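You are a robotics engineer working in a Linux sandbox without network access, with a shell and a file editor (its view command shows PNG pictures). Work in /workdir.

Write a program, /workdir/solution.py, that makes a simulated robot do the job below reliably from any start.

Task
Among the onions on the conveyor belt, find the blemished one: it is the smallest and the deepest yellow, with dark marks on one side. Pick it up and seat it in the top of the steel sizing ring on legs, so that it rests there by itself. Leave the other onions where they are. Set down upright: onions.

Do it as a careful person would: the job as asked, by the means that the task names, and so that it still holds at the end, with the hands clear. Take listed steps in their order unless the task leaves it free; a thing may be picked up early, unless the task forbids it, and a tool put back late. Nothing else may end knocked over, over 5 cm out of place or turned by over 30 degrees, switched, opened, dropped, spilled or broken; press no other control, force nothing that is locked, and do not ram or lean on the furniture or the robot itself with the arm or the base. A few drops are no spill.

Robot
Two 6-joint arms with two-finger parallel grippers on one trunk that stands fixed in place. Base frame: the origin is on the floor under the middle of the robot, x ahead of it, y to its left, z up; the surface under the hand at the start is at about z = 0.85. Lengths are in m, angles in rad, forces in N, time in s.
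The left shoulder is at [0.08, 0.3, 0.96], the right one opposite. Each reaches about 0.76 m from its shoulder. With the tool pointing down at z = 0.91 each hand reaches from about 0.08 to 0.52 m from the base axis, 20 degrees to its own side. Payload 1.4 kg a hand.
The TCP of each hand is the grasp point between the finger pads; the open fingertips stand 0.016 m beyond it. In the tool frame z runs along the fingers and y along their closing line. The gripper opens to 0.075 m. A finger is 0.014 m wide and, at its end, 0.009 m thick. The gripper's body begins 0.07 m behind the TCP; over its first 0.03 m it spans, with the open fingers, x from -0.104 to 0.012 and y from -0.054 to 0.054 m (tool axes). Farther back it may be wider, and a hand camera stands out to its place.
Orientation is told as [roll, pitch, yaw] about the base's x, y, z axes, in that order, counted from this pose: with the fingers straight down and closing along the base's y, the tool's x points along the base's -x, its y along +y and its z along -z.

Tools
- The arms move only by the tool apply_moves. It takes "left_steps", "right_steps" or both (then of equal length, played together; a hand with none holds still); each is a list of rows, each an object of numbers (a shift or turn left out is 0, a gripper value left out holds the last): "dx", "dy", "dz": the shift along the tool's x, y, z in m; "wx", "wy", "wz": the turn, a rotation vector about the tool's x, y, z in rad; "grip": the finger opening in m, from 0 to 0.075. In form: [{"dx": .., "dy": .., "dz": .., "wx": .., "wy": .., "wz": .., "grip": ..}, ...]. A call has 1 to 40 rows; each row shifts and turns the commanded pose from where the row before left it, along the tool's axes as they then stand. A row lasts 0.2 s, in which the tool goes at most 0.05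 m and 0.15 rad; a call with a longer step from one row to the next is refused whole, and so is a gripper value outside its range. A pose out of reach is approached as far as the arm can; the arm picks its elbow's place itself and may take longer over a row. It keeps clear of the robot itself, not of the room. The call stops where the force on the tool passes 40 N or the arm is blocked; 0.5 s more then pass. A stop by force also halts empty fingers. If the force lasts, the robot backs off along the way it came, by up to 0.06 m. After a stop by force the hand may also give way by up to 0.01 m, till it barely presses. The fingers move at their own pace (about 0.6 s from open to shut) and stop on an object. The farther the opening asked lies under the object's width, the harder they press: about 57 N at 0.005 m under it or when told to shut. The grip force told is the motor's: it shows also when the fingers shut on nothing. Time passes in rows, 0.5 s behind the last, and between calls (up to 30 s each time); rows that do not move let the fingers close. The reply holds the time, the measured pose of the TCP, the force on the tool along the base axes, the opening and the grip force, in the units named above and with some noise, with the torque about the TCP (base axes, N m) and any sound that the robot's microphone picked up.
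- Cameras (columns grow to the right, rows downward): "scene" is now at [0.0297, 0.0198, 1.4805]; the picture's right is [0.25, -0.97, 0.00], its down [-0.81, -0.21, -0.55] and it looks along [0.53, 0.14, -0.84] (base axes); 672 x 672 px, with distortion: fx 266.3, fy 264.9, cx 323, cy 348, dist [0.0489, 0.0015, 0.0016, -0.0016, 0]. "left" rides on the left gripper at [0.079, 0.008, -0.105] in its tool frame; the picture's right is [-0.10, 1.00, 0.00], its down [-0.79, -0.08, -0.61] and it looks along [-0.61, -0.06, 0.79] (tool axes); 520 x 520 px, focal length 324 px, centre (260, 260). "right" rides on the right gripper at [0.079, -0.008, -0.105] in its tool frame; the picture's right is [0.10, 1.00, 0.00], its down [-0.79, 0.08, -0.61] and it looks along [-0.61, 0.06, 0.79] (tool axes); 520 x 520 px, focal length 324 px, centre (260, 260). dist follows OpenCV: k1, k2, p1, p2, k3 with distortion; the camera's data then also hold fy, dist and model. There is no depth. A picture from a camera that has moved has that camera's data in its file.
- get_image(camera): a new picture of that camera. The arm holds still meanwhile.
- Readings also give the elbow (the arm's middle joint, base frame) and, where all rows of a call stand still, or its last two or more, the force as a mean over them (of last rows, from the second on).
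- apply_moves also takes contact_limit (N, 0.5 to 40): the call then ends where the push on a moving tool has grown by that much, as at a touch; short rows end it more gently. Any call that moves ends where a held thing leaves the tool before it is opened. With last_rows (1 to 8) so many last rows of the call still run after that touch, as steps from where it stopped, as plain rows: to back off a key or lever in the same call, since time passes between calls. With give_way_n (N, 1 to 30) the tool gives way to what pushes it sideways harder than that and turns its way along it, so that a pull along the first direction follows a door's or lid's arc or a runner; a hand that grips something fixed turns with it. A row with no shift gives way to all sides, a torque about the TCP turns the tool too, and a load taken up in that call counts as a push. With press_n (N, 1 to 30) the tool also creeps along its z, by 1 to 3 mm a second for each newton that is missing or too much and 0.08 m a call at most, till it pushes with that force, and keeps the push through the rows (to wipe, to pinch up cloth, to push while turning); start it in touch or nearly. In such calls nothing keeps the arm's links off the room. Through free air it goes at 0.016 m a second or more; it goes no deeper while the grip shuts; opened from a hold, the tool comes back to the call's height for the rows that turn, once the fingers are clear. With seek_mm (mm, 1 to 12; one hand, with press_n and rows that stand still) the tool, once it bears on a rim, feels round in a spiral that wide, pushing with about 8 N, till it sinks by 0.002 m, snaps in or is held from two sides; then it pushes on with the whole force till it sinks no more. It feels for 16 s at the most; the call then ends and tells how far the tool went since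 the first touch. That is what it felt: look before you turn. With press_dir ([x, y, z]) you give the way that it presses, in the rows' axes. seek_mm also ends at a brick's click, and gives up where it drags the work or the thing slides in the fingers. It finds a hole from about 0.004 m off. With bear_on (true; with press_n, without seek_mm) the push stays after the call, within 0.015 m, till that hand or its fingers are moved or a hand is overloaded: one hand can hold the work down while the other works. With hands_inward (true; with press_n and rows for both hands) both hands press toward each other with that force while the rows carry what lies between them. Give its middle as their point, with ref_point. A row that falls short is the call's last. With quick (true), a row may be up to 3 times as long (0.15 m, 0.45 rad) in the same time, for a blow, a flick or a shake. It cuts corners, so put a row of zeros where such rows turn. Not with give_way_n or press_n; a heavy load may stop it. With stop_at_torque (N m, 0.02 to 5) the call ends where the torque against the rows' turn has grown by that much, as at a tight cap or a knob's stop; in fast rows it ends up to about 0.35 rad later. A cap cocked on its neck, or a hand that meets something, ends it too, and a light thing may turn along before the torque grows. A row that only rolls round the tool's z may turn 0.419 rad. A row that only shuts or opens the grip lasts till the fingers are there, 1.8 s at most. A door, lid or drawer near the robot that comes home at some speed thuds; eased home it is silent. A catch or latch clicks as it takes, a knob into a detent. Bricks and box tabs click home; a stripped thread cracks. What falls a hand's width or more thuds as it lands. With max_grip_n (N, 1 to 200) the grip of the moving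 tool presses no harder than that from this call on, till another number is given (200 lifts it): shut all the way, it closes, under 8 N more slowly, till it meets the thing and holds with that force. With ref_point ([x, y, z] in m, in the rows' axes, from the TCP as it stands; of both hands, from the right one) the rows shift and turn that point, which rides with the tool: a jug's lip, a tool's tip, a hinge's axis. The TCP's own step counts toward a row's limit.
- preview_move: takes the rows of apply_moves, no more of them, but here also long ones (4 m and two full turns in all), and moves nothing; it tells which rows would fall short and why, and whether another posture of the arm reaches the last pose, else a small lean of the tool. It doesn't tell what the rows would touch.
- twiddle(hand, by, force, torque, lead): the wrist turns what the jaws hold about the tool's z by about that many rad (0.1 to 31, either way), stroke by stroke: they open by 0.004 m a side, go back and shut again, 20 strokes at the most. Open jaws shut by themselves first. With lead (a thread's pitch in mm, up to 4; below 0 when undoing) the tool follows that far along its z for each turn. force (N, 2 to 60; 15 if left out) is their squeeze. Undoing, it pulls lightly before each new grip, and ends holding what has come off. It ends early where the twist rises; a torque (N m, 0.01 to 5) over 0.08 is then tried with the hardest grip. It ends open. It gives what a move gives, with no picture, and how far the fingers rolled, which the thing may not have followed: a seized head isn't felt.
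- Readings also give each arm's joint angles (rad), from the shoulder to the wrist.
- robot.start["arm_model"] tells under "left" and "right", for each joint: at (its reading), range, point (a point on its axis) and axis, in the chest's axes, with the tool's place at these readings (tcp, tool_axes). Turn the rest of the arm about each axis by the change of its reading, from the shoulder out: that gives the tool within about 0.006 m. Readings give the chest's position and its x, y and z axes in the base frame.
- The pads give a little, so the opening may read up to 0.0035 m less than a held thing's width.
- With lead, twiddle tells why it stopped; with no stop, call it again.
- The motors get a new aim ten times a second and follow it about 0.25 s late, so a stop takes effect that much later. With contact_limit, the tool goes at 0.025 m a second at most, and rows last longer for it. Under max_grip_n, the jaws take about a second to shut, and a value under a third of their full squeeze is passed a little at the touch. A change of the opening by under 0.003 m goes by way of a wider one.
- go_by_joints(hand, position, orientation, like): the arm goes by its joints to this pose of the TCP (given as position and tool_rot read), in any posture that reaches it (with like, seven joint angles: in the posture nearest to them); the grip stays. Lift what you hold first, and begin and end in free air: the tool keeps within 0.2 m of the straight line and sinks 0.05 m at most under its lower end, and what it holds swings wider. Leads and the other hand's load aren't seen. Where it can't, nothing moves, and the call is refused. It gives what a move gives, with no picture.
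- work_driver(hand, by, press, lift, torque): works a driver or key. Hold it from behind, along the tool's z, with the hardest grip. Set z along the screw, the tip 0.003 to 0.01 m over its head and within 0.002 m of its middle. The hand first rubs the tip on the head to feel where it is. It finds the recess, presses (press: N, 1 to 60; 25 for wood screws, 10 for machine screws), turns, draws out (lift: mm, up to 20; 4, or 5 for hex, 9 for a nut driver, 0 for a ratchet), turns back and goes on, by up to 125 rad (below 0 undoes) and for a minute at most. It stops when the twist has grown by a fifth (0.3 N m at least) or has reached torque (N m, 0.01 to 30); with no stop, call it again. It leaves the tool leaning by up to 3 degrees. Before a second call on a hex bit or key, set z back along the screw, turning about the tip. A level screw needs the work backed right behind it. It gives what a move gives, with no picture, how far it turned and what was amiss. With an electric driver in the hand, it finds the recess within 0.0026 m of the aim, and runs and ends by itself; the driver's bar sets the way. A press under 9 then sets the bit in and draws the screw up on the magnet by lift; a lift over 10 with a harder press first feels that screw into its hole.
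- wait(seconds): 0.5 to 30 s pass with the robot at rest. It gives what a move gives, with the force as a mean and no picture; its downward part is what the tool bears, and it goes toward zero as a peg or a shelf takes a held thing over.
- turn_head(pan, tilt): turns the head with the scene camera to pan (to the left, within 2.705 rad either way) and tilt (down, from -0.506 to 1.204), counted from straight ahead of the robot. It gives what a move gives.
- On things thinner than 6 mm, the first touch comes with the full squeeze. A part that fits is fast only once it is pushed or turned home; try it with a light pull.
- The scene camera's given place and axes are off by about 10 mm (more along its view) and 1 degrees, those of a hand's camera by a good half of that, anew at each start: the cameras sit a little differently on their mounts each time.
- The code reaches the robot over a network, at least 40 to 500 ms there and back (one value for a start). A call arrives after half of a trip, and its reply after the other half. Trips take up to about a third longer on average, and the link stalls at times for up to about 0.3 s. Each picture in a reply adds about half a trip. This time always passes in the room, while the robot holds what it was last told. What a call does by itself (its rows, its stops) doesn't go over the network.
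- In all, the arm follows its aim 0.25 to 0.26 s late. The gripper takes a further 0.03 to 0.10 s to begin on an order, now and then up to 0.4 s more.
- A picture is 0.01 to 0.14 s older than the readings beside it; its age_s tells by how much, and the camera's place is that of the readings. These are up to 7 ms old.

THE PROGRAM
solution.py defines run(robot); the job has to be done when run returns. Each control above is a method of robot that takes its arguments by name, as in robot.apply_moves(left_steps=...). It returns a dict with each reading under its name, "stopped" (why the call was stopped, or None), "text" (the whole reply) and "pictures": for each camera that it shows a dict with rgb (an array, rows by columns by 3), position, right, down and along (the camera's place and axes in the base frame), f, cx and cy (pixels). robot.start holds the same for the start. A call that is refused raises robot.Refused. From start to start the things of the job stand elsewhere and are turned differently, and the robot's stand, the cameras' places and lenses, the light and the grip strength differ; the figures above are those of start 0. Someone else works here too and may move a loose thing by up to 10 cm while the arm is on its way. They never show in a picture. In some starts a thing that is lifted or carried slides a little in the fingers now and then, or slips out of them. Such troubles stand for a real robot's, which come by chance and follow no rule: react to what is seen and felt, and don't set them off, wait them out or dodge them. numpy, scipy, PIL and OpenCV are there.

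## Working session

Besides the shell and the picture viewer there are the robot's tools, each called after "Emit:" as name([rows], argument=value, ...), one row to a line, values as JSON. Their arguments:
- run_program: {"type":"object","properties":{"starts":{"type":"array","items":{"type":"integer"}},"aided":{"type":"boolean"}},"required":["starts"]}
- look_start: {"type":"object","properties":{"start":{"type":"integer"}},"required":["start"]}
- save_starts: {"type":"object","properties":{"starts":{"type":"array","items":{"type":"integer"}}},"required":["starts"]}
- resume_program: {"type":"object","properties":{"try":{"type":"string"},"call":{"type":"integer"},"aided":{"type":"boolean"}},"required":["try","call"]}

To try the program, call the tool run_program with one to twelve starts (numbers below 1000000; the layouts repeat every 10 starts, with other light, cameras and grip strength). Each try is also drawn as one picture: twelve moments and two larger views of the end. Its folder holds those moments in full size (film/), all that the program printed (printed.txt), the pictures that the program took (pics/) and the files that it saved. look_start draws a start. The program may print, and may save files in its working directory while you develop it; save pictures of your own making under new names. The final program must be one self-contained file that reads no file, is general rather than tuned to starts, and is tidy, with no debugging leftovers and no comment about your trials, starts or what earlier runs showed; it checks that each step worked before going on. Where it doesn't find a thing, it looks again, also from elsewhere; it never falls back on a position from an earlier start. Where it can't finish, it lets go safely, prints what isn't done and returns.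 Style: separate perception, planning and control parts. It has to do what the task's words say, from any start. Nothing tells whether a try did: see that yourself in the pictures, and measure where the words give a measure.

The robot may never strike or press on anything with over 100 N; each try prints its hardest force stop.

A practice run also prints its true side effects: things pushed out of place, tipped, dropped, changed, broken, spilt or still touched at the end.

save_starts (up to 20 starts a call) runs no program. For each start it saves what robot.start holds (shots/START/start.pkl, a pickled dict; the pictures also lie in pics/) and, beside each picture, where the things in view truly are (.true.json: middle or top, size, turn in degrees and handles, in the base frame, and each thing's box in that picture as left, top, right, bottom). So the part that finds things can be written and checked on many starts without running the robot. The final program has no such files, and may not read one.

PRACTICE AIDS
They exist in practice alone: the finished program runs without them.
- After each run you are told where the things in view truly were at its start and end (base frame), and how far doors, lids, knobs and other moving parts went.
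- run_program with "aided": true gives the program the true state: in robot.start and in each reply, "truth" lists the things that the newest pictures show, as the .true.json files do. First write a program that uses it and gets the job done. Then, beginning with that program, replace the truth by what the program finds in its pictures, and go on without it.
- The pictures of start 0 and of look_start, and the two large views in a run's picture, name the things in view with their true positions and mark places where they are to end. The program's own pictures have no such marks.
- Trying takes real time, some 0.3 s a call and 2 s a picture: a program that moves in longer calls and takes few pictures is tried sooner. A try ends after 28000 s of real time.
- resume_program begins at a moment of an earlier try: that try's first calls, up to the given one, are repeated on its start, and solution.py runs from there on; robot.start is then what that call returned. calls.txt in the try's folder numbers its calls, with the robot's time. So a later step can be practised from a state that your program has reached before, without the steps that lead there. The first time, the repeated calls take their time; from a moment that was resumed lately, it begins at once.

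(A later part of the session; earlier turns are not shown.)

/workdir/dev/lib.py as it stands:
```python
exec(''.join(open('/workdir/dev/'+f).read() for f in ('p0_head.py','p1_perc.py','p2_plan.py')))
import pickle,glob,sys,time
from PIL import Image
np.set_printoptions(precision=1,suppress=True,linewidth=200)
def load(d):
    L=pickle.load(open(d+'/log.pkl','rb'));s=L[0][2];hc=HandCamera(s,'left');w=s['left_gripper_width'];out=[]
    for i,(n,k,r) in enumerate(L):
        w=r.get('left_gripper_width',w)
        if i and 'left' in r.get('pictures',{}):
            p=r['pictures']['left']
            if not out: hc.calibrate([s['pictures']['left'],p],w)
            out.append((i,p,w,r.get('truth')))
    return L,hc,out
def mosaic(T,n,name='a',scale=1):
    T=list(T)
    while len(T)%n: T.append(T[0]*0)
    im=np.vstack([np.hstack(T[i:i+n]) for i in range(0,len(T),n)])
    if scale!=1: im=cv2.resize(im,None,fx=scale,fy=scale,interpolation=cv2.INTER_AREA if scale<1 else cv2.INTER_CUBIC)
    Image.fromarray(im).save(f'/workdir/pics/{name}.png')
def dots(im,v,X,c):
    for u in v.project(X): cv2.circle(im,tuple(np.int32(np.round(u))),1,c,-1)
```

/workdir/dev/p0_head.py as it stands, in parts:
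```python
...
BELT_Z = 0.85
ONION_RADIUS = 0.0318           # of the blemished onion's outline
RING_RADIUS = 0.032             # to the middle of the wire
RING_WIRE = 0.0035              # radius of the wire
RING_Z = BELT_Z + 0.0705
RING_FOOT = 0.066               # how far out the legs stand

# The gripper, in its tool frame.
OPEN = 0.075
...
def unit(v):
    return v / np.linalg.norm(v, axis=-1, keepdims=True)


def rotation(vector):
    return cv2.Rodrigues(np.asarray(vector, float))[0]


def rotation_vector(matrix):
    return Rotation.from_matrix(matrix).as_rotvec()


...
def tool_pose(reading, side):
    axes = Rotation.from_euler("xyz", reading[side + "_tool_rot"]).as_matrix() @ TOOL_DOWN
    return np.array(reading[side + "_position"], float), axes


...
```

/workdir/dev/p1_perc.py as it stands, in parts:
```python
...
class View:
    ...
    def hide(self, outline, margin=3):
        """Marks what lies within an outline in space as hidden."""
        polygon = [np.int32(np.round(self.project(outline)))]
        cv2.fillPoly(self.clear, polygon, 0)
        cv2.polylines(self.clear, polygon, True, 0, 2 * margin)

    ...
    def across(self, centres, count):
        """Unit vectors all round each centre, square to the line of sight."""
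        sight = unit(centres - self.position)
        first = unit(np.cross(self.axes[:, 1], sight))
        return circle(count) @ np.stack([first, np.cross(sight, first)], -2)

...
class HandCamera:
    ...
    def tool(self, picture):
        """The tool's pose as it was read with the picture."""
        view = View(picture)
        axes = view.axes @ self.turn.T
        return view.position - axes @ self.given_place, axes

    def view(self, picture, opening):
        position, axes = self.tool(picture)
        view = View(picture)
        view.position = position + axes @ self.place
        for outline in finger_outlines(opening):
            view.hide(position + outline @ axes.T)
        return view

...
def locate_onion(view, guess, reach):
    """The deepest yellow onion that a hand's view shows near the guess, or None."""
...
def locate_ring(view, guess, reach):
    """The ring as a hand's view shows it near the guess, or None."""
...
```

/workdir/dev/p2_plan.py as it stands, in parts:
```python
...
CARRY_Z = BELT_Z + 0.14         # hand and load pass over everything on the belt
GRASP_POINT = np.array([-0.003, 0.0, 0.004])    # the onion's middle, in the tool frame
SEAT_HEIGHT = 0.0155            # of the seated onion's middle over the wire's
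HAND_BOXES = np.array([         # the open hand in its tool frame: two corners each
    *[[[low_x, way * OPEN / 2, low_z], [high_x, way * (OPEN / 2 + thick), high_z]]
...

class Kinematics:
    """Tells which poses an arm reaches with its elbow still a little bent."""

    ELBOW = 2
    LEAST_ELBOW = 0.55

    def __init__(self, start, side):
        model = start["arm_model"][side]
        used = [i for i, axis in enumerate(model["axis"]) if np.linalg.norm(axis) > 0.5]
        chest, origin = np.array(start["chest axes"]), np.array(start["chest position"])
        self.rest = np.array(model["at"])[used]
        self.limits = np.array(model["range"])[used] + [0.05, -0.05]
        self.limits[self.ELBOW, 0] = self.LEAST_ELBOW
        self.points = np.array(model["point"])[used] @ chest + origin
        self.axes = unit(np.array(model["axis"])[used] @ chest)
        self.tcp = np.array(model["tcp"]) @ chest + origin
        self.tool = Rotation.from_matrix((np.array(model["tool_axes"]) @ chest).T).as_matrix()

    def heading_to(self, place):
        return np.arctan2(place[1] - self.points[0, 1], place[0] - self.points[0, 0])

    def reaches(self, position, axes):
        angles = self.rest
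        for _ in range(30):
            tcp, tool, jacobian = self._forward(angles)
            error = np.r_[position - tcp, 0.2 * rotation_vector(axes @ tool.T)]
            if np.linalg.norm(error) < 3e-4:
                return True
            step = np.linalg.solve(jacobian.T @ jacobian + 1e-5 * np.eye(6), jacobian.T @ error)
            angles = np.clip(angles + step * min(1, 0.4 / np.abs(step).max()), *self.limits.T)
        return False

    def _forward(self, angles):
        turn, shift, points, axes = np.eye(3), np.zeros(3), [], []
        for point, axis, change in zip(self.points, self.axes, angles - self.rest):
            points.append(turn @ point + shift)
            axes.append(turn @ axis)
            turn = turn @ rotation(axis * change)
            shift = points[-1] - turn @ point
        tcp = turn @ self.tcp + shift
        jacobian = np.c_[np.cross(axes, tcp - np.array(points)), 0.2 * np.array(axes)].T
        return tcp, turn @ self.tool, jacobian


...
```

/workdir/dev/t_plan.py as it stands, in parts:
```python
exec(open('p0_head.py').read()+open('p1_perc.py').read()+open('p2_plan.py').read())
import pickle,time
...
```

```bash
cd /workdir; nproc; cat runs/006_start9/calls.txt | head -70; cat runs/006_start8/trace.txt
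```

```text
2
1 1.5 s apply_moves
2 3.4 s apply_moves
3 4.9 s apply_moves
4 6.8 s apply_moves
5 8.3 s turn_head
6 8.5 s get_image
7 15.0 s apply_moves
8 15.2 s get_image
9 18.5 s apply_moves
10 18.7 s get_image
11 21.3 s apply_moves
12 21.5 s get_image
13 23.3 s apply_moves
14 23.4 s get_image
15 24.6 s apply_moves
16 24.8 s get_image
17 26.0 s apply_moves
18 26.2 s get_image
19 27.6 s apply_moves
20 27.8 s get_image
21 29.4 s apply_moves
22 29.6 s get_image
23 30.8 s apply_moves
24 31.0 s get_image
25 32.1 s apply_moves
26 32.3 s get_image
27 33.6 s apply_moves
28 33.8 s get_image
29 35.7 s apply_moves
30 35.9 s get_image
31 38.5 s apply_moves
32 38.6 s get_image
33 42.6 s apply_moves
34 42.8 s get_image
35 44.6 s apply_moves
36 44.7 s get_image
37 46.3 s apply_moves
38 46.5 s get_image
39 47.8 s apply_moves
40 48.0 s get_image
41 49.5 s apply_moves
42 49.7 s get_image
43 51.1 s apply_moves
44 51.3 s get_image
45 52.8 s apply_moves
46 52.9 s get_image
47 54.4 s apply_moves
48 54.6 s get_image
49 57.3 s apply_moves
50 57.5 s get_image
51 60.8 s apply_moves
52 61.0 s get_image
[6]       truth [0.531, 0.12, 0.882] yaw 78.000 tilt 0
[6] plan Plan(side='left', tilt=np.float64(0.7330382858376184), pick_heading=np.float64(-0.9981134138791232), place_heading=np.float64(-0.6018107608098427), cost=np.float64(0.13284493111235918))
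[8]       truth [0.531, 0.12, 0.882] yaw 78.000 tilt 0
[8] onion [0.5253 0.1148 0.883 ] [-37.8  -0.3 143.3] 0.379 0.982
[10]       truth [0.531, 0.12, 0.882] yaw 78.000 tilt 0
[10] onion [0.5308 0.1222 0.8854] [29.8  9.6 99. ] 0.341 0.994
[12]       truth [0.531, 0.12, 0.882] yaw 78.000 tilt 0
[12] onion [0.5297 0.1207 0.8848] [20.4 -4.  65.5] 0.381 0.992
[14]       truth [0.531, 0.12, 0.882] yaw 78.000 tilt 0
[14] onion [0.5301 0.1211 0.8843] [10.9 -1.8 37.8] 0.411 0.962
[16]       truth [0.531, 0.12, 0.882] yaw 78.000 tilt 0
[16] onion [0.5301 0.1216 0.8844] [ 3.3 -0.5 22.5] 0.403 0.956
[18]       truth [0.531, 0.12, 0.882] yaw 78.000 tilt 0
[18] onion [0.5307 0.1211 0.8835] [-0.1  0.7 12.8] 0.408 0.904
[20]       truth [0.531, 0.12, 0.882] yaw 78.000 tilt 0
[20] onion [0.5307 0.1215 0.8836] [-3.8  0.4  2.6] 0.414 0.870
[22]       truth [0.531, 0.119, 0.882] yaw 78.000 tilt 0
[22] held [-4.1  0.7  2.6] 0.064 0.735 [0.5312 0.1214 0.8837]
[24]       truth [0.499, 0.157, 0.973] yaw 78.000 tilt 3
[24] held [-4.5  0.2  3.4] 0.064 0.926 [0.5002 0.1605 0.975 ]
[26]       truth [0.509, 0.007, 0.983] yaw 100.000 tilt 1
[26] held [-4.   0.3  2.1] 0.064 0.951 [0.5082 0.0092 0.9849]
[26] ring [ 0.5149 -0.0034  0.917 ] [-0.2028  0.157 ] 0.823
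[26] gap [-6.7 12.6 67.8]
[28]       truth [0.514, -0.003, 0.961] yaw 100.000 tilt 2
[28] held [-3.8  0.7  1.5] 0.064 0.894 [ 0.5128 -0.0002  0.963 ]
[28] ring [ 0.5153 -0.0037  0.9181] [-0.5988  0.3321] 0.794
[28] gap [-2.4  3.5 44.9]
[30]       truth [0.519, -0.007, 0.951] yaw 100.000 tilt 1
[30] held [-4.2  0.6  2.2] 0.064 0.923 [ 0.518  -0.0053  0.953 ]
[30] ring [ 0.5152 -0.0032  0.9188] [-0.4923  0.2752] 0.705
[30] gap [ 2.8 -2.1 34.2]
[32]       truth [0.526, -0.01, 0.945] yaw 101.000 tilt 2
[32] held [-18.1  -1.9  13.5] 0.064 0.669 [ 0.5385 -0.0204  0.9478]
[32] gap [ 23.3 -17.2  29. ]
[34]       truth [0.509, 0.0, 0.94] yaw 100.000 tilt 5
[34] held [-14.2  -2.2  10.5] 0.064 0.617 [ 0.517  -0.0066  0.9419]
[34] gap [ 1.8 -3.4 23.1]
[36]       truth [0.508, 0.0, 0.939] yaw 100.000 tilt 6
[36] held [-12.5  -2.2   9.1] 0.064 0.658 [ 0.5155 -0.0043  0.9413]
[36] gap [ 0.3 -1.1 22.6]
[38]       truth [0.508, 0.0, 0.939] yaw 100.000 tilt 6
[38] held [-14.   -2.4  10.4] 0.064 0.674 [ 0.5172 -0.0054  0.9411]
[38] gap [ 2.  -2.2 22.3]
[40]       truth [0.508, 0.0, 0.939] yaw 100.000 tilt 6
[40] onion [0.5082 0.0026 0.9403] [-31.3  -0.5  -4.8] 0.336 0.887
[42]       truth [0.508, 0.0, 0.939] yaw 100.000 tilt 6
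[42] onion [0.5066 0.0034 0.9421] [ 8.5 -1.1 43.1] 0.416 0.942
[44]       truth [0.508, 0.0, 0.939] yaw 100.000 tilt 6
```

```bash
cd /workdir/dev; cat > t_ring.py <<'E'
exec(open('lib.py').read())
import json
T=[]
for d in ['006_start8','006_start3','006_start9']:
    L,hc,out=load('/workdir/runs/'+d)
    t0=L[0][2]['truth']; ring0=[t for t in t0 if 'top' in t][0]['top']
    for i,p,w,tr in out:
        if w>0.07: continue
        b=[t for t in tr if t['name'].startswith('blem')]
        if not b: continue
        c=np.array(b[0]['centre'])
        if np.linalg.norm(c[:2]-ring0[:2])>0.03: continue
        T.append(p['rgb'].copy())
        print(d,i,c*1e3,[ (np.array(t['centre'])*1e3) for t in tr if 'ring' in t['name'] and 'centre' in t])
print(len(T))
mosaic([T[k] for k in (0,1,2,3,5,7,8,9,10,14,16,18) if k<len(T)],4,scale=0.9)
E
python3 t_ring.py
```

```text
006_start8 26 [509.   7. 983.] [array([511., -14., 886.])]
006_start8 28 [514.  -3. 961.] [array([511., -14., 886.])]
006_start8 30 [519.  -7. 951.] [array([511., -14., 886.])]
006_start8 32 [526. -10. 945.] [array([518., -18., 890.])]
006_start8 34 [509.   0. 940.] [array([511., -14., 886.])]
006_start8 36 [508.   0. 939.] [array([511., -14., 886.])]
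006_start8 38 [508.   0. 939.] [array([511., -14., 886.])]
006_start3 28 [509.   3. 976.] [array([511., -14., 886.])]
006_start3 30 [514.  -1. 976.] [array([511., -14., 886.])]
006_start3 32 [517.  -4. 949.] [array([511., -14., 886.])]
006_start3 34 [517.  -4. 944.] [array([513., -15., 888.])]
006_start3 36 [509.   2. 943.] [array([511., -14., 887.])]
006_start3 38 [505.   5. 945.] [array([509., -13., 890.])]
006_start3 40 [504.   7. 946.] [array([508., -12., 892.])]
006_start9 34 [497.  50. 967.] [array([511.,  36., 886.])]
006_start9 36 [515.  43. 973.] [array([511.,  36., 886.])]
006_start9 38 [517.  47. 955.] [array([511.,  36., 886.])]
006_start9 40 [520.  46. 948.] [array([512.,  35., 887.])]
006_start9 42 [525.  43. 947.] [array([515.,  34., 889.])]
006_start9 44 [532.  37. 945.] [array([520.,  31., 891.])]
006_start9 46 [529.  38. 944.] [array([519.,  31., 891.])]
21
```

View /workdir/pics/a.png

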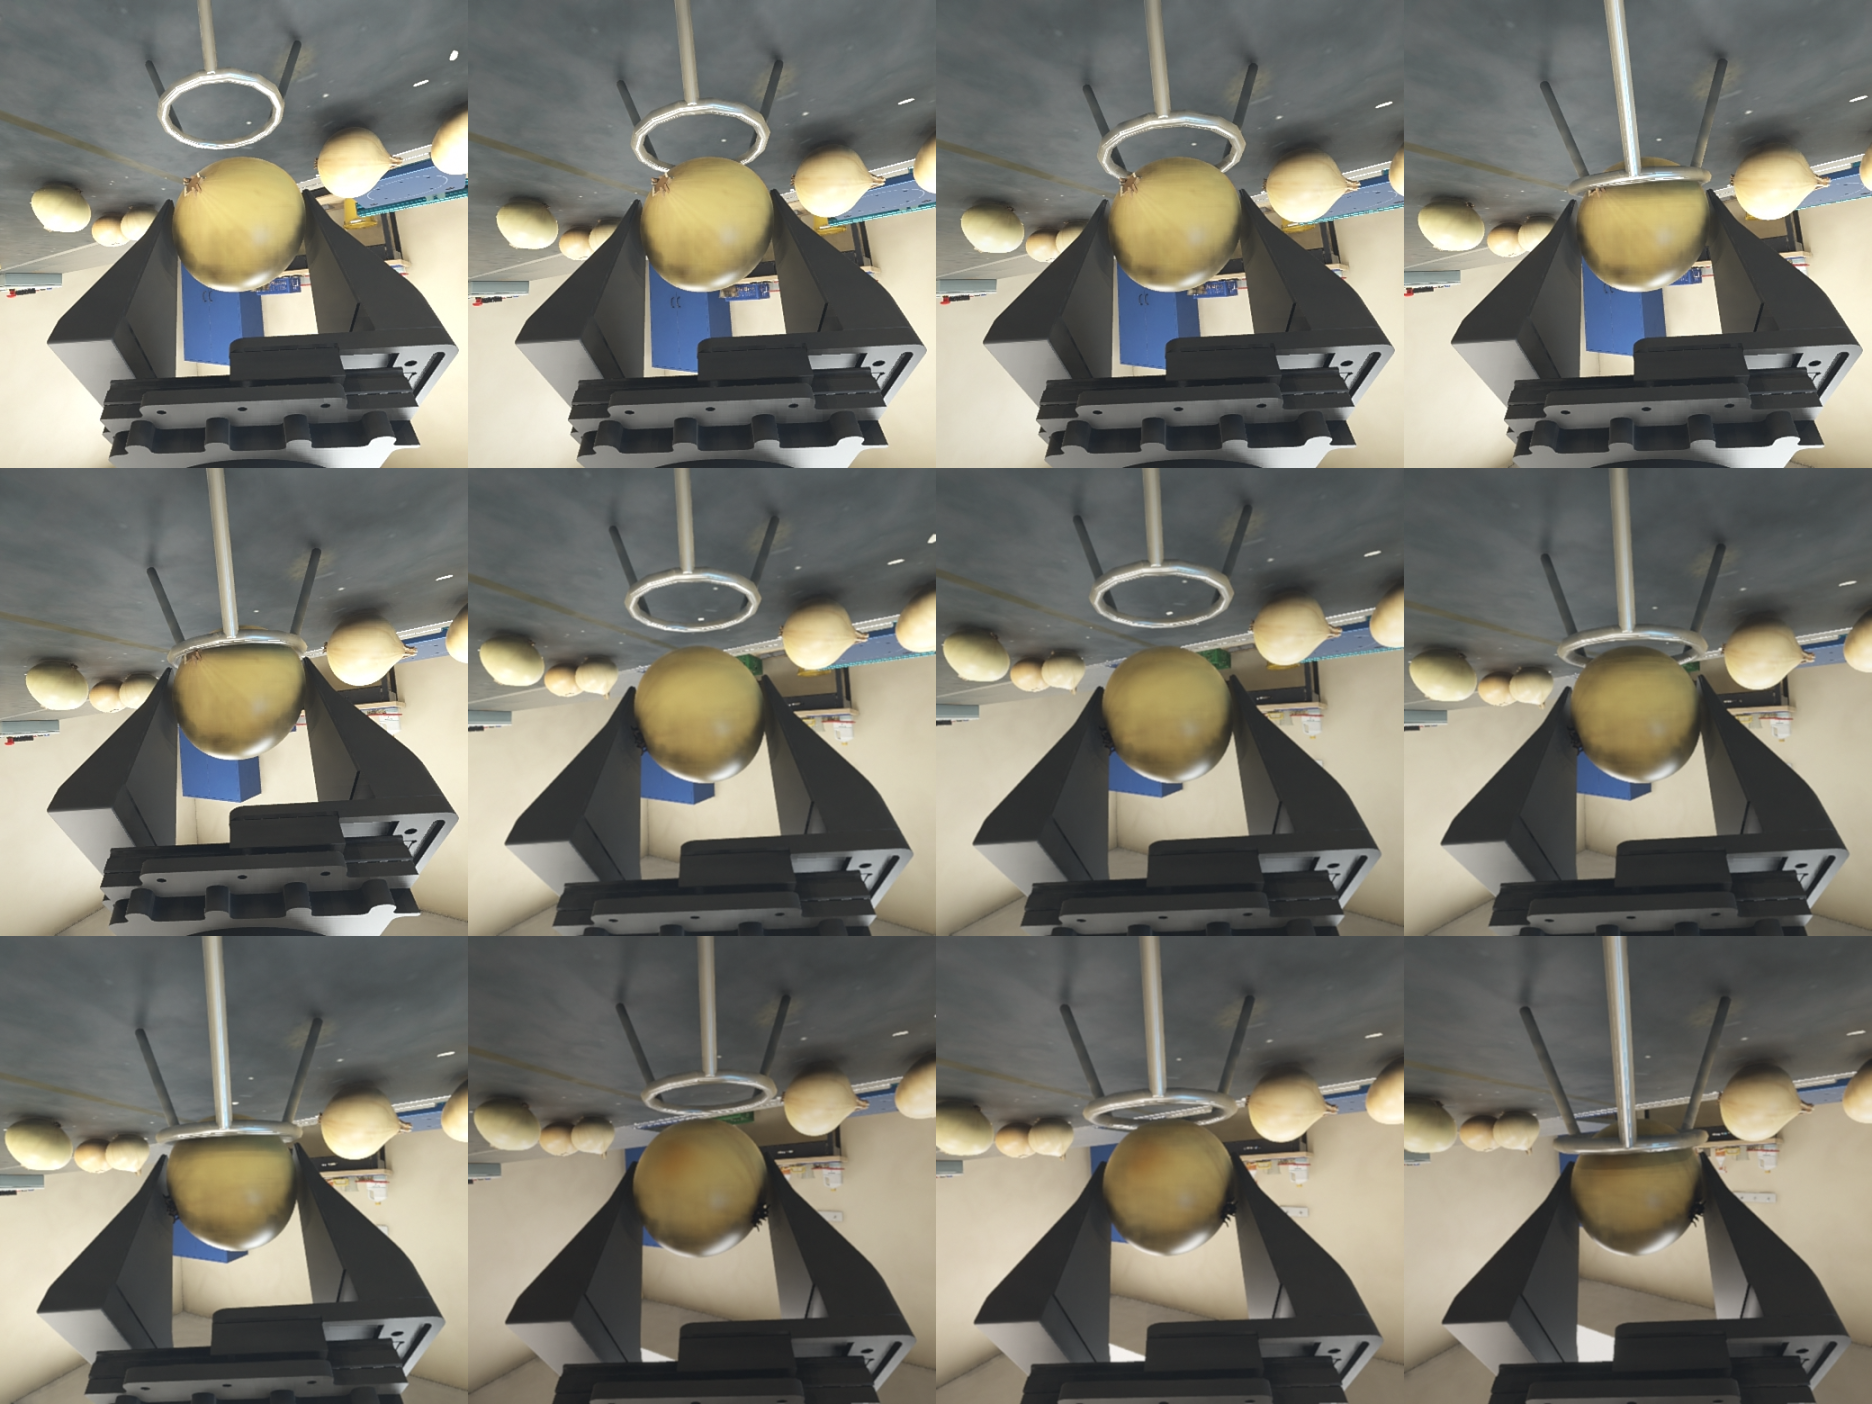

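```bash
cd /workdir/dev; cat > t_ring.py <<'E'
exec(open('lib.py').read())
D=[]
for d in sorted(glob.glob('/workdir/runs/00[56]*')):
    L,hc,out=load(d)
    t0=L[0][2]['truth']; ring0=np.array([t for t in t0 if 'top' in t][0]['top']); ring0[2]=.9205
    for i,p,w,tr in out:
        if w>0.07 or not tr: continue
        b=[t for t in tr if t['name'].startswith('blem')]
        if not b: continue
        c=np.array(b[0]['centre'])
        if np.linalg.norm(c[:2]-ring0[:2])>0.03 or c[2]<0.9495: continue
        v=hc.view(p,w); pos,ax=hc.tool(p)
        o=locate_onion(v,pos+ax@GRASP_POINT,0.015)
        v.hide(o.centre + 1.06 * ONION_RADIUS * v.across(o.centre, 32))
        D.append((d[-10:],i,v,o,c,ring0))
for R,W in ((.032,.0035),(.031,.0035),(.0305,.0035),(.0305,.003),(.03,.004),(.031,.003)):
    RING_RADIUS,RING_WIRE=R,W
    print(R,W)
    for d,i,v,o,c,ring0 in D:
        g=ring0+o.centre-c
        r=locate_ring(v,g,0.012)
        if r is None: print(d,i,None);continue
        e=r.centre-g; s=unit(g-v.position)
        print('  ',d,i,'gap %.0f'%((c-ring0)[2]*1e3),'err',e*1e3,'along %.1f'%(e@s*1e3),'range %.0f'%(np.linalg.norm(g-v.position)*1e3),np.degrees(r.normal[:2]),'%.2f'%r.support)
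E
python3 t_ring.py
```

```text
0.032 0.0035
   006_start3 28 gap 55 err [ 6.3 -2.4 -3.8] along 7.5 range 158 [-0.3 -2.6] 0.77
   006_start3 30 gap 55 err [ 6.1 -1.7 -2.5] along 6.4 range 151 [-0.3 -2.7] 0.75
   006_start8 26 gap 62 err [ 5.9 -6.2 -5.6] along 10.2 range 170 [-0.1  0.2] 0.81
   006_start8 28 gap 40 err [ 6.3 -6.4 -4.3] along 9.8 range 151 [-0.6  0.4] 0.79
   006_start8 30 gap 30 err [ 6.3 -5.3 -3.8] along 9.1 range 140 [-0.5  0.3] 0.71
   006_start9 34 gap 46 err [ 6.5 -3.3  0.4] along 7.0 range 155 [-3.8 -0.8] 0.66
   006_start9 36 gap 52 err [ 5.9 -2.7 -1.3] along 6.5 range 140 [-2.7 -0.6] 0.76
   006_start9 38 gap 34 err [ 5.5 -2.9  0.5] along 6.0 range 135 [ 0.6 -2.1] 0.61
0.031 0.0035
   006_start3 28 gap 55 err [ 2.8  0.2 -1.8] along 2.7 range 158 [-0.4 -2.6] 0.76
   006_start3 30 gap 55 err [ 2.7  0.7 -0.7] along 1.8 range 151 [-0.3 -2.6] 0.75
   006_start8 26 gap 62 err [ 2.5 -3.5 -2.9] along 5.0 range 170 [-0.3  0.2] 0.80
   006_start8 28 gap 40 err [ 3.1 -4.  -2.1] along 5.3 range 151 [-0.8  0.5] 0.75
   006_start8 30 gap 30 err [ 3.1 -3.  -2. ] along 4.7 range 140 [-0.7  0.4] 0.67
   006_start9 34 gap 46 err [ 2.6 -1.1  1.3] along 2.4 range 155 [-3.8 -0.7] 0.65
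   006_start9 36 gap 52 err [ 2.4 -0.6 -0.1] along 2.3 range 140 [-2.7 -0.6] 0.75
   006_start9 38 gap 34 err [ 3.1 -1.1  1. ] along 3.0 range 135 [ 0.7 -2.1] 0.65
0.0305 0.0035
   006_start3 28 gap 55 err [ 1.   1.5 -0.8] along 0.2 range 158 [-0.5 -2.6] 0.76
   006_start3 30 gap 55 err [0.9 2.  0.3] along -0.5 range 151 [-0.4 -2.6] 0.74
   006_start8 26 gap 62 err [ 0.9 -2.3 -1.6] along 2.6 range 170 [-0.5  0.2] 0.77
   006_start8 28 gap 40 err [ 1.5 -2.8 -1.1] along 3.0 range 151 [-0.9  0.5] 0.72
   006_start8 30 gap 30 err [ 1.6 -1.9 -1.1] along 2.7 range 140 [-0.8  0.5] 0.67
   006_start9 34 gap 46 err [0.7 0.1 1.8] along 0.1 range 155 [-3.8 -0.7] 0.62
   006_start9 36 gap 52 err [0.5 0.5 0.4] along 0.0 range 140 [-2.8 -0.6] 0.74
   006_start9 38 gap 34 err [ 3.5 -0.7  1.1] along 3.1 range 135 [ 0.5 -1.8] 0.64
0.0305 0.003
   006_start3 28 gap 55 err [-0.   2.4  0.5] along -1.5 range 158 [ 0.2 -2.8] 0.81
   006_start3 30 gap 55 err [-0.1  2.7  1.5] along -2.2 range 151 [ 0.1 -2.9] 0.83
   006_start8 26 gap 62 err [-0.6 -0.9  0.3] along -0.1 range 170 [ 0.3 -0.1] 0.90
   006_start8 28 gap 40 err [-0.2 -1.4  0.5] along 0.3 range 151 [ 0.3 -0.1] 0.82
   006_start8 30 gap 30 err [ 0.3 -0.8  0.2] along 0.5 range 140 [ 0.4 -0.2] 0.79
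   006_start9 34 gap 46 err [-0.9  1.2  2.8] along -2.0 range 155 [-3.5 -0.9] 0.70
   006_start9 36 gap 52 err [-0.5  1.3  1.4] along -1.5 range 140 [-2.4 -0.7] 0.82
   006_start9 38 gap 34 err [-2.1  1.8  2. ] along -3.1 range 135 [ 0.1 -2. ] 0.62
0.03 0.004
   006_start3 28 gap 55 err [ 2.4  0.8 -0.6] along 1.6 range 158 [ 2.2 -3.9] 0.71
   006_start3 30 gap 55 err [2.2 1.3 0.6] along 0.6 range 151 [ 2.1 -4. ] 0.69
   006_start8 26 gap 62 err [-0.2 -1.1 -1.4] along 1.3 range 170 [-0.7  1. ] 0.66
   006_start8 28 gap 40 err [ 0.7 -2.1 -1.2] along 2.2 range 151 [-1.3  0.9] 0.59
   006_start8 30 gap 30 err [ 1.1 -1.7 -1.4] along 2.3 range 140 [-1.6  0.7] 0.63
   006_start9 34 gap 46 err [-0.4  0.7  1.5] along -1.0 range 155 [-3.9 -0.5] 0.57
   006_start9 36 gap 52 err [ 2.  -0.1  1. ] along 1.4 range 140 [-0.  -2.1] 0.69
   006_start9 38 gap 34 err [ 2.4 -0.6  1. ] along 2.1 range 135 [ 1.5 -2.5] 0.65
0.031 0.003
   006_start3 28 gap 55 err [ 1.7  1.1 -0.5] along 0.9 range 158 [ 0.2 -2.8] 0.82
   006_start3 30 gap 55 err [1.6 1.5 0.6] along 0.1 range 151 [ 0.1 -2.9] 0.82
   006_start8 26 gap 62 err [ 1.  -2.3 -1. ] along 2.4 range 170 [ 0.3 -0.2] 0.92
   006_start8 28 gap 40 err [ 1.3 -2.5 -0.5] along 2.5 range 151 [ 0.5 -0.2] 0.82
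   006_start8 30 gap 30 err [ 1.7 -1.9 -0.7] along 2.6 range 140 [ 0.5 -0.2] 0.82
   006_start9 34 gap 46 err [0.9 0.2 2.4] along 0.0 range 155 [-3.5 -1. ] 0.71
   006_start9 36 gap 52 err [1.2 0.2 0.9] along 0.6 range 140 [-2.3 -0.8] 0.82
   006_start9 38 gap 34 err [-0.4  0.7  1.7] along -1.0 range 135 [ 0.  -1.9] 0.62
```

```bash
cd /workdir/dev; cat > t_joint.py <<'E'
exec(open('lib.py').read())
def ik(K,pos,axes,q):
    for _ in range(30):
        tcp,tool,J=K._forward(q)
        e=np.r_[pos-tcp,0.2*rotation_vector(axes@tool.T)]
        if np.linalg.norm(e)<1e-6: break
        q=q+np.linalg.solve(J.T@J+1e-8*np.eye(6),J.T@e)
    return q
def series(d):
    L=pickle.load(open(d+'/log.pkl','rb'));s=L[0][2];K=Kinematics(s,'left')
    used=[0,1,3,4,5,6]
    pos,ax=tool_pose(s,'left');out=[]
    qc=ik(K,pos,ax,K.rest)
    for i,(n,k,r) in enumerate(L):
        if n=='apply_moves' and 'left_steps' in k:
            for row in k['left_steps']:
                pos=pos+ax@[row.get(a,0) for a in('dx','dy','dz')];ax=ax@rotation([row.get(a,0) for a in('wx','wy','wz')])
            qc=ik(K,pos,ax,qc)
            p,a=tool_pose(r,'left');qm=ik(K,p,a,qc)
            out.append((i,qc,qm,np.array(r['left_joint angles'])[used],pos,p,r))
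    return out
if __name__=='__main__':
  for d in sys.argv[1:]:
    S=series('/workdir/runs/'+d);print(d,S[0][3],S[0][6]['left_position'])
    for a,b in zip(S[:-1],S[1:]):
        print('%2d'%b[0],'dq',' '.join('%6.1f'%x for x in(b[2]-a[2])*1e3),' | e',' '.join('%6.1f'%x for x in(b[1]-b[2])*1e3),'| qread-qik',np.round((b[3]-b[2])*1e3),'dcmd',(b[4]-a[4])*1e3,'dpos',(b[5]-a[5])*1e3)
E
python3 t_joint.py 006_start8 006_start3 006_start9
```

```text
006_start8 [-0.   0.4  1.3  1.4  1.6 -0. ] [0.3979, 0.3038, 0.9865]
 2 dq -482.4 -615.0  603.1 -285.9    5.5   17.1  | e  -10.1   -9.1   -0.6    2.6  -12.5  -11.6 | qread-qik [ 1.  1. -0.  1.  2.  2.] dcmd [-117.5  116.9   20. ] dpos [-116.6  115.8   21.3]
 7 dq  867.9  366.8 -262.1 -307.8  -14.0  -10.8  | e    9.1    8.8   -4.6   -8.2    1.5   -1.0 | qread-qik [ 1.  1. -0.  0.  2.  1.] dcmd [ 151.6 -271.6  -20. ] dpos [ 148.6 -266.9  -16.6]
 9 dq -174.3  165.0  -98.3 -132.7 -490.5 -646.8  | e   -3.3   11.1  -14.4    4.0   -7.4   -5.1 | qread-qik [-2. -0.  2. -2.  0. -0.] dcmd [ 69.1   4.7 -11. ] dpos [ 68.    0.4 -12.3]
11 dq    4.3   81.7   15.8 -109.7   -0.7    2.3  | e    1.7   15.0   -1.9   -4.5   -1.7    1.6 | qread-qik [-0.  0.  0. -3.  1. -1.] dcmd [ 16.9  -7.5 -37.4] dpos [ 18.9  -6.2 -31.6]
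13 dq   18.8   46.3   47.8 -105.3    3.5   17.0  | e    5.7    9.7    8.8   -8.8    7.1    6.2 | qread-qik [ 0.  1. -2.  2.  0. -0.] dcmd [  2.8 -10.5 -29.1] dpos [  5.2 -10.4 -27.8]
15 dq    8.7   26.1   26.6  -54.3    5.5    8.6  | e    7.4    8.9    9.9  -12.2    7.3    7.5 | qread-qik [ 0.  1.  1. -1. -0. -0.] dcmd [  1.2  -4.9 -15.9] dpos [  1.4  -4.1 -16.2]
17 dq    9.4   22.2   11.0  -39.2    4.1    9.7  | e    6.0   10.8    5.9   -7.6    7.6    5.3 | qread-qik [-1. -1. -1.  1.  2. -1.] dcmd [  2.2  -4.1 -10.5] dpos [  2.   -4.9 -10.5]
19 dq    3.7   26.0   -0.4  -23.2    0.5    2.4  | e    7.0    7.8    5.7   -8.8    9.7    7.3 | qread-qik [ 1.  0.  1. -1.  2. -0.] dcmd [ 2.7 -2.8 -8.4] dpos [ 2.4 -2.5 -9.9]
21 dq    0.8    0.6   -1.2    1.3    2.7   -0.4  | e    6.1    7.2    7.0  -10.1    7.0    7.8 | qread-qik [ 0. -0.  2. -2. -0.  0.] dcmd [0. 0. 0.] dpos [ 0.1  0.  -0.1]
23 dq  -72.0 -179.2 -131.9  390.8  -23.8  -63.2  | e   -2.1  -19.1  -18.6   -1.7  -12.3   -5.8 | qread-qik [ 1.  0. -2.  2. -1. -1.] dcmd [-26.   40.3 112.3] dpos [-31.2  39.9  91.8]
25 dq  393.1  151.8 -221.0 -132.2  475.6  644.2  | e    3.9    0.4  -11.7   -9.9    6.5    5.0 | qread-qik [ 0.  0.  0.  0. -0.  1.] dcmd [   6.6 -155.5   -0.5] dpos [   7.4 -153.6    9.4]
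27 dq   12.5   53.9   -3.9  -38.2    9.7   10.9  | e    6.0    1.8   -5.3  -29.6    6.7    5.0 | qread-qik [-0. -1.  1. -2. -1. -2.] dcmd [  6.7 -12.6 -22.3] dpos [  5.   -9.9 -21.6]
29 dq    2.8   18.6   16.3  -47.0    0.3    0.7  | e    6.5    3.5    3.1  -27.7    8.5    6.7 | qread-qik [ 0. -0.  1. -0.  1.  2.] dcmd [  2.4  -3.5 -14.4] dpos [  4.4  -4.7 -10.1]
31 dq    0.1   -1.5   48.8  -95.4    6.4    0.7  | e    6.0   -5.2   21.1   11.0    1.9    5.8 | qread-qik [-0.  1. -1.  2. -1.  1.] dcmd [ -2.8   2.1 -12.7] dpos [ 7.8 -4.  -5.5]
33 dq   -0.8 -109.7  223.0 -154.4    0.1    2.1  | e    4.0    0.1   22.5   45.4   -0.1    1.6 | qread-qik [-0. -1.  1. -1. -1.  1.] dcmd [-23.3  17.2 -15.5] dpos [-17.3  11.9  -7.5]
35 dq   -2.2  -15.1   39.0  -44.9   -1.4    0.1  | e    2.0   11.9   27.9   49.2   -1.6   -1.6 | qread-qik [-0.  0. -0. -3.  1.  1.] dcmd [-1.8  3.4 -9.6] dpos [-0.1  1.2 -1. ]
37 dq   -0.9   -9.6   26.6  -34.0   -0.9   -0.4  | e    1.2   28.4   28.2   49.3   -1.8   -2.5 | qread-qik [ 1.  1. -1. -2. -0.  1.] dcmd [-0.3  1.1 -9.1] dpos [ 0.2  0.3 -0.5]
39 dq    0.3   14.6   28.0   31.4    0.4   -1.4  | e    0.9   13.8    0.3   17.9   -2.2   -1.1 | qread-qik [-1. -0. -2.  2. -1.  1.] dcmd [0. 0. 0.] dpos [-11.9   7.8 -22.6]
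41 dq   -0.5  -29.2 -241.5  314.7    0.2   -0.9  | e    1.4   -9.7  -19.2   16.8   -2.4   -0.2 | qread-qik [-1.  2. -1.  1. -2. -0.] dcmd [ 0.   0.  84.1] dpos [-3.8  2.9 64.9]
43 dq -1084.3 -639.7  487.6  571.0   12.5   12.3  | e    2.4    1.2  -10.8   11.6   -2.6    1.4 | qread-qik [ 1.  1. -1. -1.  1.  1.] dcmd [-208.1  404.3   20. ] dpos [-208.5  404.4   27.5]
006_start3 [-0.   0.4  1.3  1.4  1.6 -0. ] [0.3967, 0.3002, 0.9844]
 2 dq -494.5 -615.6  587.1 -278.6   13.3   10.3  | e   -1.5  -11.8   10.4   -5.6   -6.3   -4.3 | qread-qik [ 1. -1.  1.  1.  1.  0.] dcmd [-117.3  119.7   20. ] dpos [-115.7  120.9   25.6]
 7 dq  853.3  895.9 -1026.6  -79.3   -3.0    3.4  | e    5.7   11.9  -17.0    8.0   -3.4   -8.1 | qread-qik [-1. -1.  2. -1. -1. -1.] dcmd [ 263.7 -302.7  -20. ] dpos [ 262.6 -300.4  -18.9]
 9 dq  124.8 -168.4  502.0 -596.0  339.1  317.2  | e    3.0  -13.1    5.6   -7.3    1.5    3.2 | qread-qik [ 0. -0. -1. -0. -0. -0.] dcmd [ 17.7 -32.1 -17. ] dpos [ 18.3 -34.1 -23.8]
11 dq  -14.7   65.4   -0.8  -89.8   -5.0   -6.8  | e   -3.9   14.4   -6.1   -3.3   -8.7   -6.2 | qread-qik [ 1.  0. -2.  3.  1.  1.] dcmd [ 21.1   0.6 -33.5] dpos [ 18.6  -1.  -22.5]
13 dq  -19.0   84.0   -5.3  -84.5  -13.7  -13.1  | e   -5.1   14.4    1.7  -10.0   -9.3   -8.0 | qread-qik [ 1. -2.  2. -2.  0. -0.] dcmd [ 16.3   2.9 -35.1] dpos [ 17.    1.8 -32.8]
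15 dq   -8.3   49.2   -4.0  -31.3   -4.5   -5.8  | e   -1.9   12.6  -12.7   -8.9   -8.4   -6.0 | qread-qik [ 0.  0. -1. -0. -2.  0.] dcmd [  7.9  -0.9 -15.5] dpos [  5.4   2.2 -21.8]
17 dq    0.9   10.5  -45.4   16.9   -1.1   -0.4  | e    1.5   15.1  -13.4    8.3   -4.2   -2.5 | qread-qik [ 1. -0.  1.  1.  1.  1.] dcmd [ 3.1 -3.8  5.7] dpos [ 6.7 -3.9  9.1]
19 dq    1.1   26.0   -0.0  -17.9    1.4    1.3  | e   -0.9   11.6    1.7  -11.8   -6.5   -4.8 | qread-qik [ 0.  1.  1.  1. -0. -1.] dcmd [  2.   -0.2 -13.4] dpos [  1.4  -1.2 -12.3]
21 dq   -1.0   23.7   -0.5  -18.0   -0.8   -0.4  | e   -2.9   11.5   -4.3  -11.7   -7.9   -6.6 | qread-qik [ 1.  1. -1. -1.  0. -0.] dcmd [ 3.5  0.  -8.7] dpos [  1.8  -0.3 -10.9]
23 dq   -0.4    1.5   -2.2   -0.1   -2.1   -3.1  | e   -2.5    9.9   -2.1  -11.6   -5.7   -3.5 | qread-qik [-1.  1. -2.  2. -0.  0.] dcmd [0. 0. 0.] dpos [ 0.4 -0.2 -0.1]
25 dq   45.5 -258.4   25.9  294.7   22.0   30.5  | e    4.6  -33.0   -2.2  -17.9    9.5    5.4 | qread-qik [-1. -0. -1. -0. -0.  0.] dcmd [-58.3   0.7 117.5] dpos [-58.7   3.1  93.4]
27 dq  101.5  -77.1  122.3 -112.4 -318.3 -309.4  | e    5.4  -25.9    1.0  -20.0   -5.5   -4.7 | qread-qik [ 0. -0. -2.  2.  1.  1.] dcmd [-50.4 -82.2  -2.2] dpos [-48.6 -80.    2.6]
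29 dq    1.1   13.6   -2.6  -31.0   -1.6   -0.3  | e    5.2    2.4   -3.5  -23.7   -3.2   -3.8 | qread-qik [1. 0. 1. 0. 2. 1.] dcmd [  7.4  -5.4 -13.8] dpos [ 5.3 -4.5 -1.6]
31 dq    2.2   30.0   59.1  -89.0    3.6    1.5  | e    1.7   -2.7    9.8  -32.0   -7.8   -6.2 | qread-qik [ 1.  0. -0.  0. -0. -0.] dcmd [  2.1  -0.7 -27.5] dpos [  2.7  -2.6 -26.1]
33 dq   -1.1   -5.3   41.9  -54.6   -0.7   -3.2  | e   -0.7  -10.1   15.6  -12.5   -9.7   -5.4 | qread-qik [ 0. -1. -0.  1. -0. -0.] dcmd [-3.1  4.  -7. ] dpos [ 0.7  0.3 -5.7]
35 dq   -1.3  -68.2  151.1 -143.9   -0.5   -6.3  | e   -1.0  -11.0   26.3   38.9  -10.4   -0.1 | qread-qik [-0. -0.  1. -0.  0.  0.] dcmd [-18.5  13.1 -14.1] dpos [-7.7  6.2 -2.4]
37 dq    1.0  -43.0   96.4 -109.4    1.0    1.1  | e   -0.9   -1.6   34.0   77.7  -10.6   -0.5 | qread-qik [ 0. -0.  0.  1.  0. -1.] dcmd [-12.2   7.5 -13. ] dpos [-4.1  2.2  1.2]
39 dq    0.7  -21.8   73.8 -104.0    4.8    0.6  | e   -1.3    9.9   43.9  108.3  -15.1   -0.9 | qread-qik [-0.  1. -0.  0. -1. -2.] dcmd [ -8.6   5.6 -15.8] dpos [-0.9  1.1 -0.9]
41 dq   -0.7    5.6   23.5  103.9   -4.2   -0.7  | e   -0.6    4.4   20.4    4.3  -10.9   -0.2 | qread-qik [ 0. -0.  2. -3. -0. -1.] dcmd [0. 0. 0.] dpos [-21.3  13.8 -29.4]
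43 dq   -1.9  -75.9 -224.3  348.2   -3.4   -2.1  | e    1.3  -21.6   -4.1    6.9   -7.5    1.9 | qread-qik [ 0.  1. -1.  2. -0.  0.] dcmd [ 0.   0.  93.4] dpos [-5.   3.9 72. ]
45 dq -1075.4 -499.1  226.7  786.4   -6.0    5.0  | e   -9.9   -0.1   -0.5    5.5  -13.2  -13.3 | qread-qik [-0.  1. -0.  1. -1. -2.] dcmd [-193.7  393.6   20. ] dpos [-194.1  392.3   30.9]
006_start9 [ 0.   0.4  1.3  1.4  1.6 -0. ] [0.3965, 0.2971, 0.9865]
 2 dq -499.3 -619.9  598.2 -284.3   14.1   10.5  | e   -5.9   -2.2    0.9   -1.7   -6.1   -3.7 | qread-qik [ 2.  0.  2. -3.  1. -1.] dcmd [-117.8  122.8   20. ] dpos [-116.3  122.3   23.2]
 7 dq  536.8  963.1 -1130.2  -92.9   -4.0    2.8  | e    5.0    9.5   -2.5   -0.1   -2.1   -6.6 | qread-qik [ 1. -1.  3. -4.  1.  0.] dcmd [ 316.8 -145.8  -20. ] dpos [ 316.  -142.4  -15.6]
 9 dq  -36.2  -16.7  264.3 -660.9 -179.4 -128.8  | e   -4.4    7.9    8.0  -11.6   -4.8   -2.3 | qread-qik [ 0. -1.  6. -4.  1.  0.] dcmd [90.9 -0.4 -3.9] dpos [90.5 -5.3 -1.9]
11 dq   -8.9  159.2  -84.1  -64.1   -5.6   -1.9  | e   -5.7   11.7   -5.2  -12.0   -7.6   -6.3 | qread-qik [ 0.  2. -1.  0.  1.  0.] dcmd [ 28.2   5.5 -49. ] dpos [ 26.4   4.8 -52.1]
13 dq    3.2  104.0 -115.1   -1.3    1.0    1.2  | e   -1.2   10.4    0.7   -5.0   -2.2   -3.1 | qread-qik [ 1.  1.  2. -1.  0. -1.] dcmd [ 15.   -4.2 -20.9] dpos [ 17.5  -2.  -17.8]
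15 dq    4.1    4.9   11.5  -15.3    0.2   -0.1  | e    4.5    0.3   15.7  -12.0    5.6    2.7 | qread-qik [ 0. -2.  6. -4.  2.  1.] dcmd [-0.9 -5.4 -4.2] dpos [ 0.3 -2.7 -5.4]
17 dq    8.9   -3.5   22.1   -7.9    4.2    1.4  | e    3.1   -6.6    8.2   -9.1    7.6    5.6 | qread-qik [ 0.  1. -2.  1.  2.  2.] dcmd [-1.5 -4.2  1.3] dpos [-2.7 -5.3 -5.8]
19 dq    1.5   41.6  -85.2   20.7    3.7    1.1  | e    2.4   13.9   -3.9    5.4    4.5    5.1 | qread-qik [ 1.  2. -1. -1. -1.  1.] dcmd [ 8.4 -0.6 -5.3] dpos [ 9.7 -0.6  5.4]
21 dq    2.6   50.7   -8.8  -22.6    1.6    0.8  | e    1.8    8.4    2.7  -15.1    4.5    5.4 | qread-qik [-1.  1. -2.  1. -1. -0.] dcmd [  4.9  -1.2 -21.5] dpos [  2.5  -1.6 -25.8]
23 dq    2.2   61.6 -110.3   32.1    2.7    1.4  | e    2.5    2.2   16.4   -6.2    4.2    5.7 | qread-qik [ 1.  1.  1.  1. -0. -1.] dcmd [ 6.2 -1.8 -3. ] dpos [ 9.7 -1.3  0.3]
25 dq    1.1   -2.1   57.9  -32.4    0.8   -0.7  | e    1.9  -26.6   32.3  -16.7    3.8    6.7 | qread-qik [-0. -0.  2. -2.  1. -0.] dcmd [-3.6 -0.2 -3.3] dpos [ -4.6  -0.5 -17.6]
27 dq    0.8   -2.2  -49.6   50.8    0.5    0.6  | e    2.3  -17.1    4.9    2.1    4.3    6.7 | qread-qik [ 1. -2.  6. -4.  0.  1.] dcmd [ 1.2 -0.7 15.8] dpos [ 0.3 -0.5 13.8]
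29 dq    1.2    0.3   -1.0    0.8    8.0    4.1  | e    1.1  -17.3    5.9    1.3   -3.7    2.6 | qread-qik [-0. -2.  7. -4. -1. -1.] dcmd [0. 0. 0.] dpos [0.1 0.3 0. ]
31 dq  -12.3 -356.2  316.8   73.8   -5.7   -4.5  | e   -7.8  -29.8    2.8  -15.5  -15.4   -5.0 | qread-qik [ 1.  2. -2.  2. -0. -0.] dcmd [-54.6  12.3  93.9] dpos [-56.4   8.3  83. ]
33 dq  512.7 -553.8  843.2 -292.6  175.3  125.3  | e    0.3  -18.6   -7.0  -24.8    4.0    2.7 | qread-qik [ 1.  1.  0. -2.  3.  1.] dcmd [-192.3 -224.7   -1.7] dpos [-195.7 -219.7    2. ]
35 dq  -10.6   47.6  -72.3    5.6   -4.0   -4.6  | e   -5.9    3.7  -23.0  -12.1   -5.9   -2.1 | qread-qik [-0.  0.  2. -3.  2.  0.] dcmd [19.6 -3.4 -0.6] dpos [17.1 -4.1  5.6]
37 dq   -9.6   14.9   55.3  -72.2   -5.6   -3.3  | e   -6.5    6.1   -6.4  -29.1   -8.8   -4.5 | qread-qik [-1.  2. -2.  1.  0. -1.] dcmd [  0.9   4.3 -23.3] dpos [  1.6   3.9 -18. ]
39 dq    0.7   16.1   20.7  -48.8    0.5    0.4  | e   -6.6   12.7   -4.8  -25.2   -8.9   -4.6 | qread-qik [-0.  0. -2.  1. -0. -1.] dcmd [  1.7  -1.2 -12.8] dpos [ 2.7 -1.8 -8.2]
41 dq   -0.2    5.1   25.6  -68.7   -1.9   -1.1  | e   -7.4   17.7   12.7   -9.8   -7.8   -4.0 | qread-qik [ 0.  1.  1.  1. -0.  0.] dcmd [ -1.9   1.5 -13.5] dpos [ 4.4 -2.6 -1.1]
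43 dq    0.2   25.1   -5.3  -44.7   -9.7   -0.3  | e   -9.6   26.0   -1.1   20.7    0.2   -4.8 | qread-qik [-0.  2.  1. -3. -1. -1.] dcmd [ 6.3 -2.5 -6.6] dpos [ 6.6 -5.6 -2.5]
45 dq   -1.5  -21.7   73.6  -98.8   -6.5   -8.2  | e  -13.9   10.7   21.2   60.6    1.9    0.2 | qread-qik [ 0.  1.  1.  0. -0.  1.] dcmd [-12.4   9.3  -9.8] dpos [-2.7  1.6 -1.2]
47 dq   -3.8   -1.2   22.7   32.5   -0.4   -0.4  | e  -10.1   11.9   -1.5   28.1    2.3    0.6 | qread-qik [ 0.  2.  1. -0.  0.  1.] dcmd [0. 0. 0.] dpos [ -8.9   7.1 -14.8]
49 dq   -4.9  -61.5 -162.9  279.4   -2.7    0.2  | e   -5.1  -12.7  -10.1    6.4    5.0    0.4 | qread-qik [ 0.  0. -0. -1. -0.  1.] dcmd [ 0.   0.  68.3] dpos [-3.9  4.5 48.6]
51 dq -985.2 -482.0  116.8 1021.1   26.4   16.4  | e   -8.7    4.7   -4.8    5.1   -5.7   -5.5 | qread-qik [ 1. -1.  1. -3. -0. -1.] dcmd [-233.1  363.5   20. ] dpos [-230.   364.8   29.3]
```

```bash
cd /workdir/dev; mkdir -p old; cp p?_*.py old/; python3 - <<'E'
import re
s=open('p0_head.py').read()
s=s.replace("RING_RADIUS = 0.032             # to the middle of the wire","RING_RADIUS = 0.0308            # to the middle of the wire")
s=s.replace("RING_WIRE = 0.0035              # radius of the wire","RING_WIRE = 0.003               # radius of the wire")
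s=s.replace("RING_Z = BELT_Z + 0.0705","RING_Z = BELT_Z + 0.071")
s=s.replace("RING_FOOT = 0.066               # how far out the legs stand\n","RING_FOOT = 0.066               # how far out the legs stand\nSEAT_HEIGHT = 0.018             # of the seated onion's middle over the wire's\n")
open('p0_head.py','w').write(s)
s=open('p2_plan.py').read()
s=s.replace("SEAT_HEIGHT = 0.0155            # of the seated onion's middle over the wire's\n","")
s=s.replace("GRASP_POINT = np.array([-0.003, 0.0, 0.004]) ","GRASP_POINT = np.array([-0.001, 0.0, 0.005]) ")
a=s.index('class Kinematics'); b=s.index('    def _forward')
s=s[:a]+'''class Kinematics:
    """Turns an arm's joint angles into tool poses and back."""

    ELBOW = 2

    def __init__(self, start, side):
        model = start["arm_model"][side]
        used = [i for i, axis in enumerate(model["axis"]) if np.linalg.norm(axis) > 0.5]
        chest, origin = np.array(start["chest axes"]), np.array(start["chest position"])
        self.rest = np.array(model["at"])[used]
        self.limits = np.array(model["range"])[used]
        self.limits[self.ELBOW, 0] = 0.3
        self.points = np.array(model["point"])[used] @ chest + origin
        self.axes = unit(np.array(model["axis"])[used] @ chest)
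        self.tcp = np.array(model["tcp"]) @ chest + origin
        self.tool = Rotation.from_matrix((np.array(model["tool_axes"]) @ chest).T).as_matrix()

    def heading_to(self, place):
        return np.arctan2(place[1] - self.points[0, 1], place[0] - self.points[0, 0])

    def pose(self, angles):
        return self._forward(angles)[:2]

    def angles(self, position, axes):
        """The joint angles that bring the tool nearest to the pose."""
        angles = self.rest
        for _ in range(30):
            tcp, tool, jacobian = self._forward(angles)
            error = np.r_[position - tcp, 0.2 * rotation_vector(axes @ tool.T)]
            if np.linalg.norm(error) < 1e-5:
                break
            step = np.linalg.solve(jacobian.T @ jacobian + 1e-5 * np.eye(6), jacobian.T @ error)
            angles = np.clip(angles + step * min(1, 0.4 / np.abs(step).max()), *self.limits.T)
        return angles

    def reaches(self, position, axes):
        """Whether the pose leaves all joints room to spare and the elbow well bent."""
        angles = self.angles(position, axes)
        room = np.minimum(angles - self.limits[:, 0], self.limits[:, 1] - angles)
        return (room.min() > 0.05 and room[self.ELBOW] > 0.25
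                and np.linalg.norm(self.pose(angles)[0] - position) < 0.001)

'''+s[b:]
open('p2_plan.py','w').write(s)
E
cat t_plan.py; time python3 t_plan.py
```

```text
exec(open('p0_head.py').read()+open('p1_perc.py').read()+open('p2_plan.py').read())
import pickle,time
for i in range(10):
    s=pickle.load(open(f'../shots/{i}/start.pkl','rb'));v=View(s['pictures']['scene'])
    O=survey_onions(v);g=survey_ring(v);t=choose_blemished(O);oth=[o for o in O if o is not t];arms={h:Kinematics(s,h) for h in('left','right')}
    t0=time.time();p=make_plan(arms,t,oth,g);a=arms[p.side]
    ax=attitude(p.pick_heading,p.tilt);path=t.centre-ax@GRASP_POINT+np.outer(np.linspace(0,.1,10),way_back(p.pick_heading,p.tilt))
    print(i,p.side,np.round(np.degrees([p.tilt,p.pick_heading-a.heading_to(t.centre),p.place_heading-a.heading_to(g)])),round(p.cost,2),round(clearance(path,ax,np.r_[onion_balls(oth),ring_balls(g)]),4),'%.1fs'%(time.time()-t0))
0 left [ 48. -30.   0.] 0.12 0.0232 0.9s
1 left [32. 35.  0.] 0.51 0.0066 1.0s
2 left [ 52. -35.   0.] 0.62 0.0053 1.4s
3 left [42. 20.  0.] 0.54 0.0053 1.3s
4 left [ 44. -45.   0.] 0.2 0.0183 2.0s
5 left [32. 30.  0.] 0.18 0.0172 0.8s
6 left [48. 20.  0.] 0.5 0.0062 0.6s
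7 left [44. 25.  0.] 0.59 0.0046 1.2s
8 left [ 42. -35.   0.] 0.13 0.0214 1.2s
9 left [ 60. -30.   0.] 0.65 0.0058 0.8s
real	0m23.826s
user	0m21.455s
sys	0m3.020s
```

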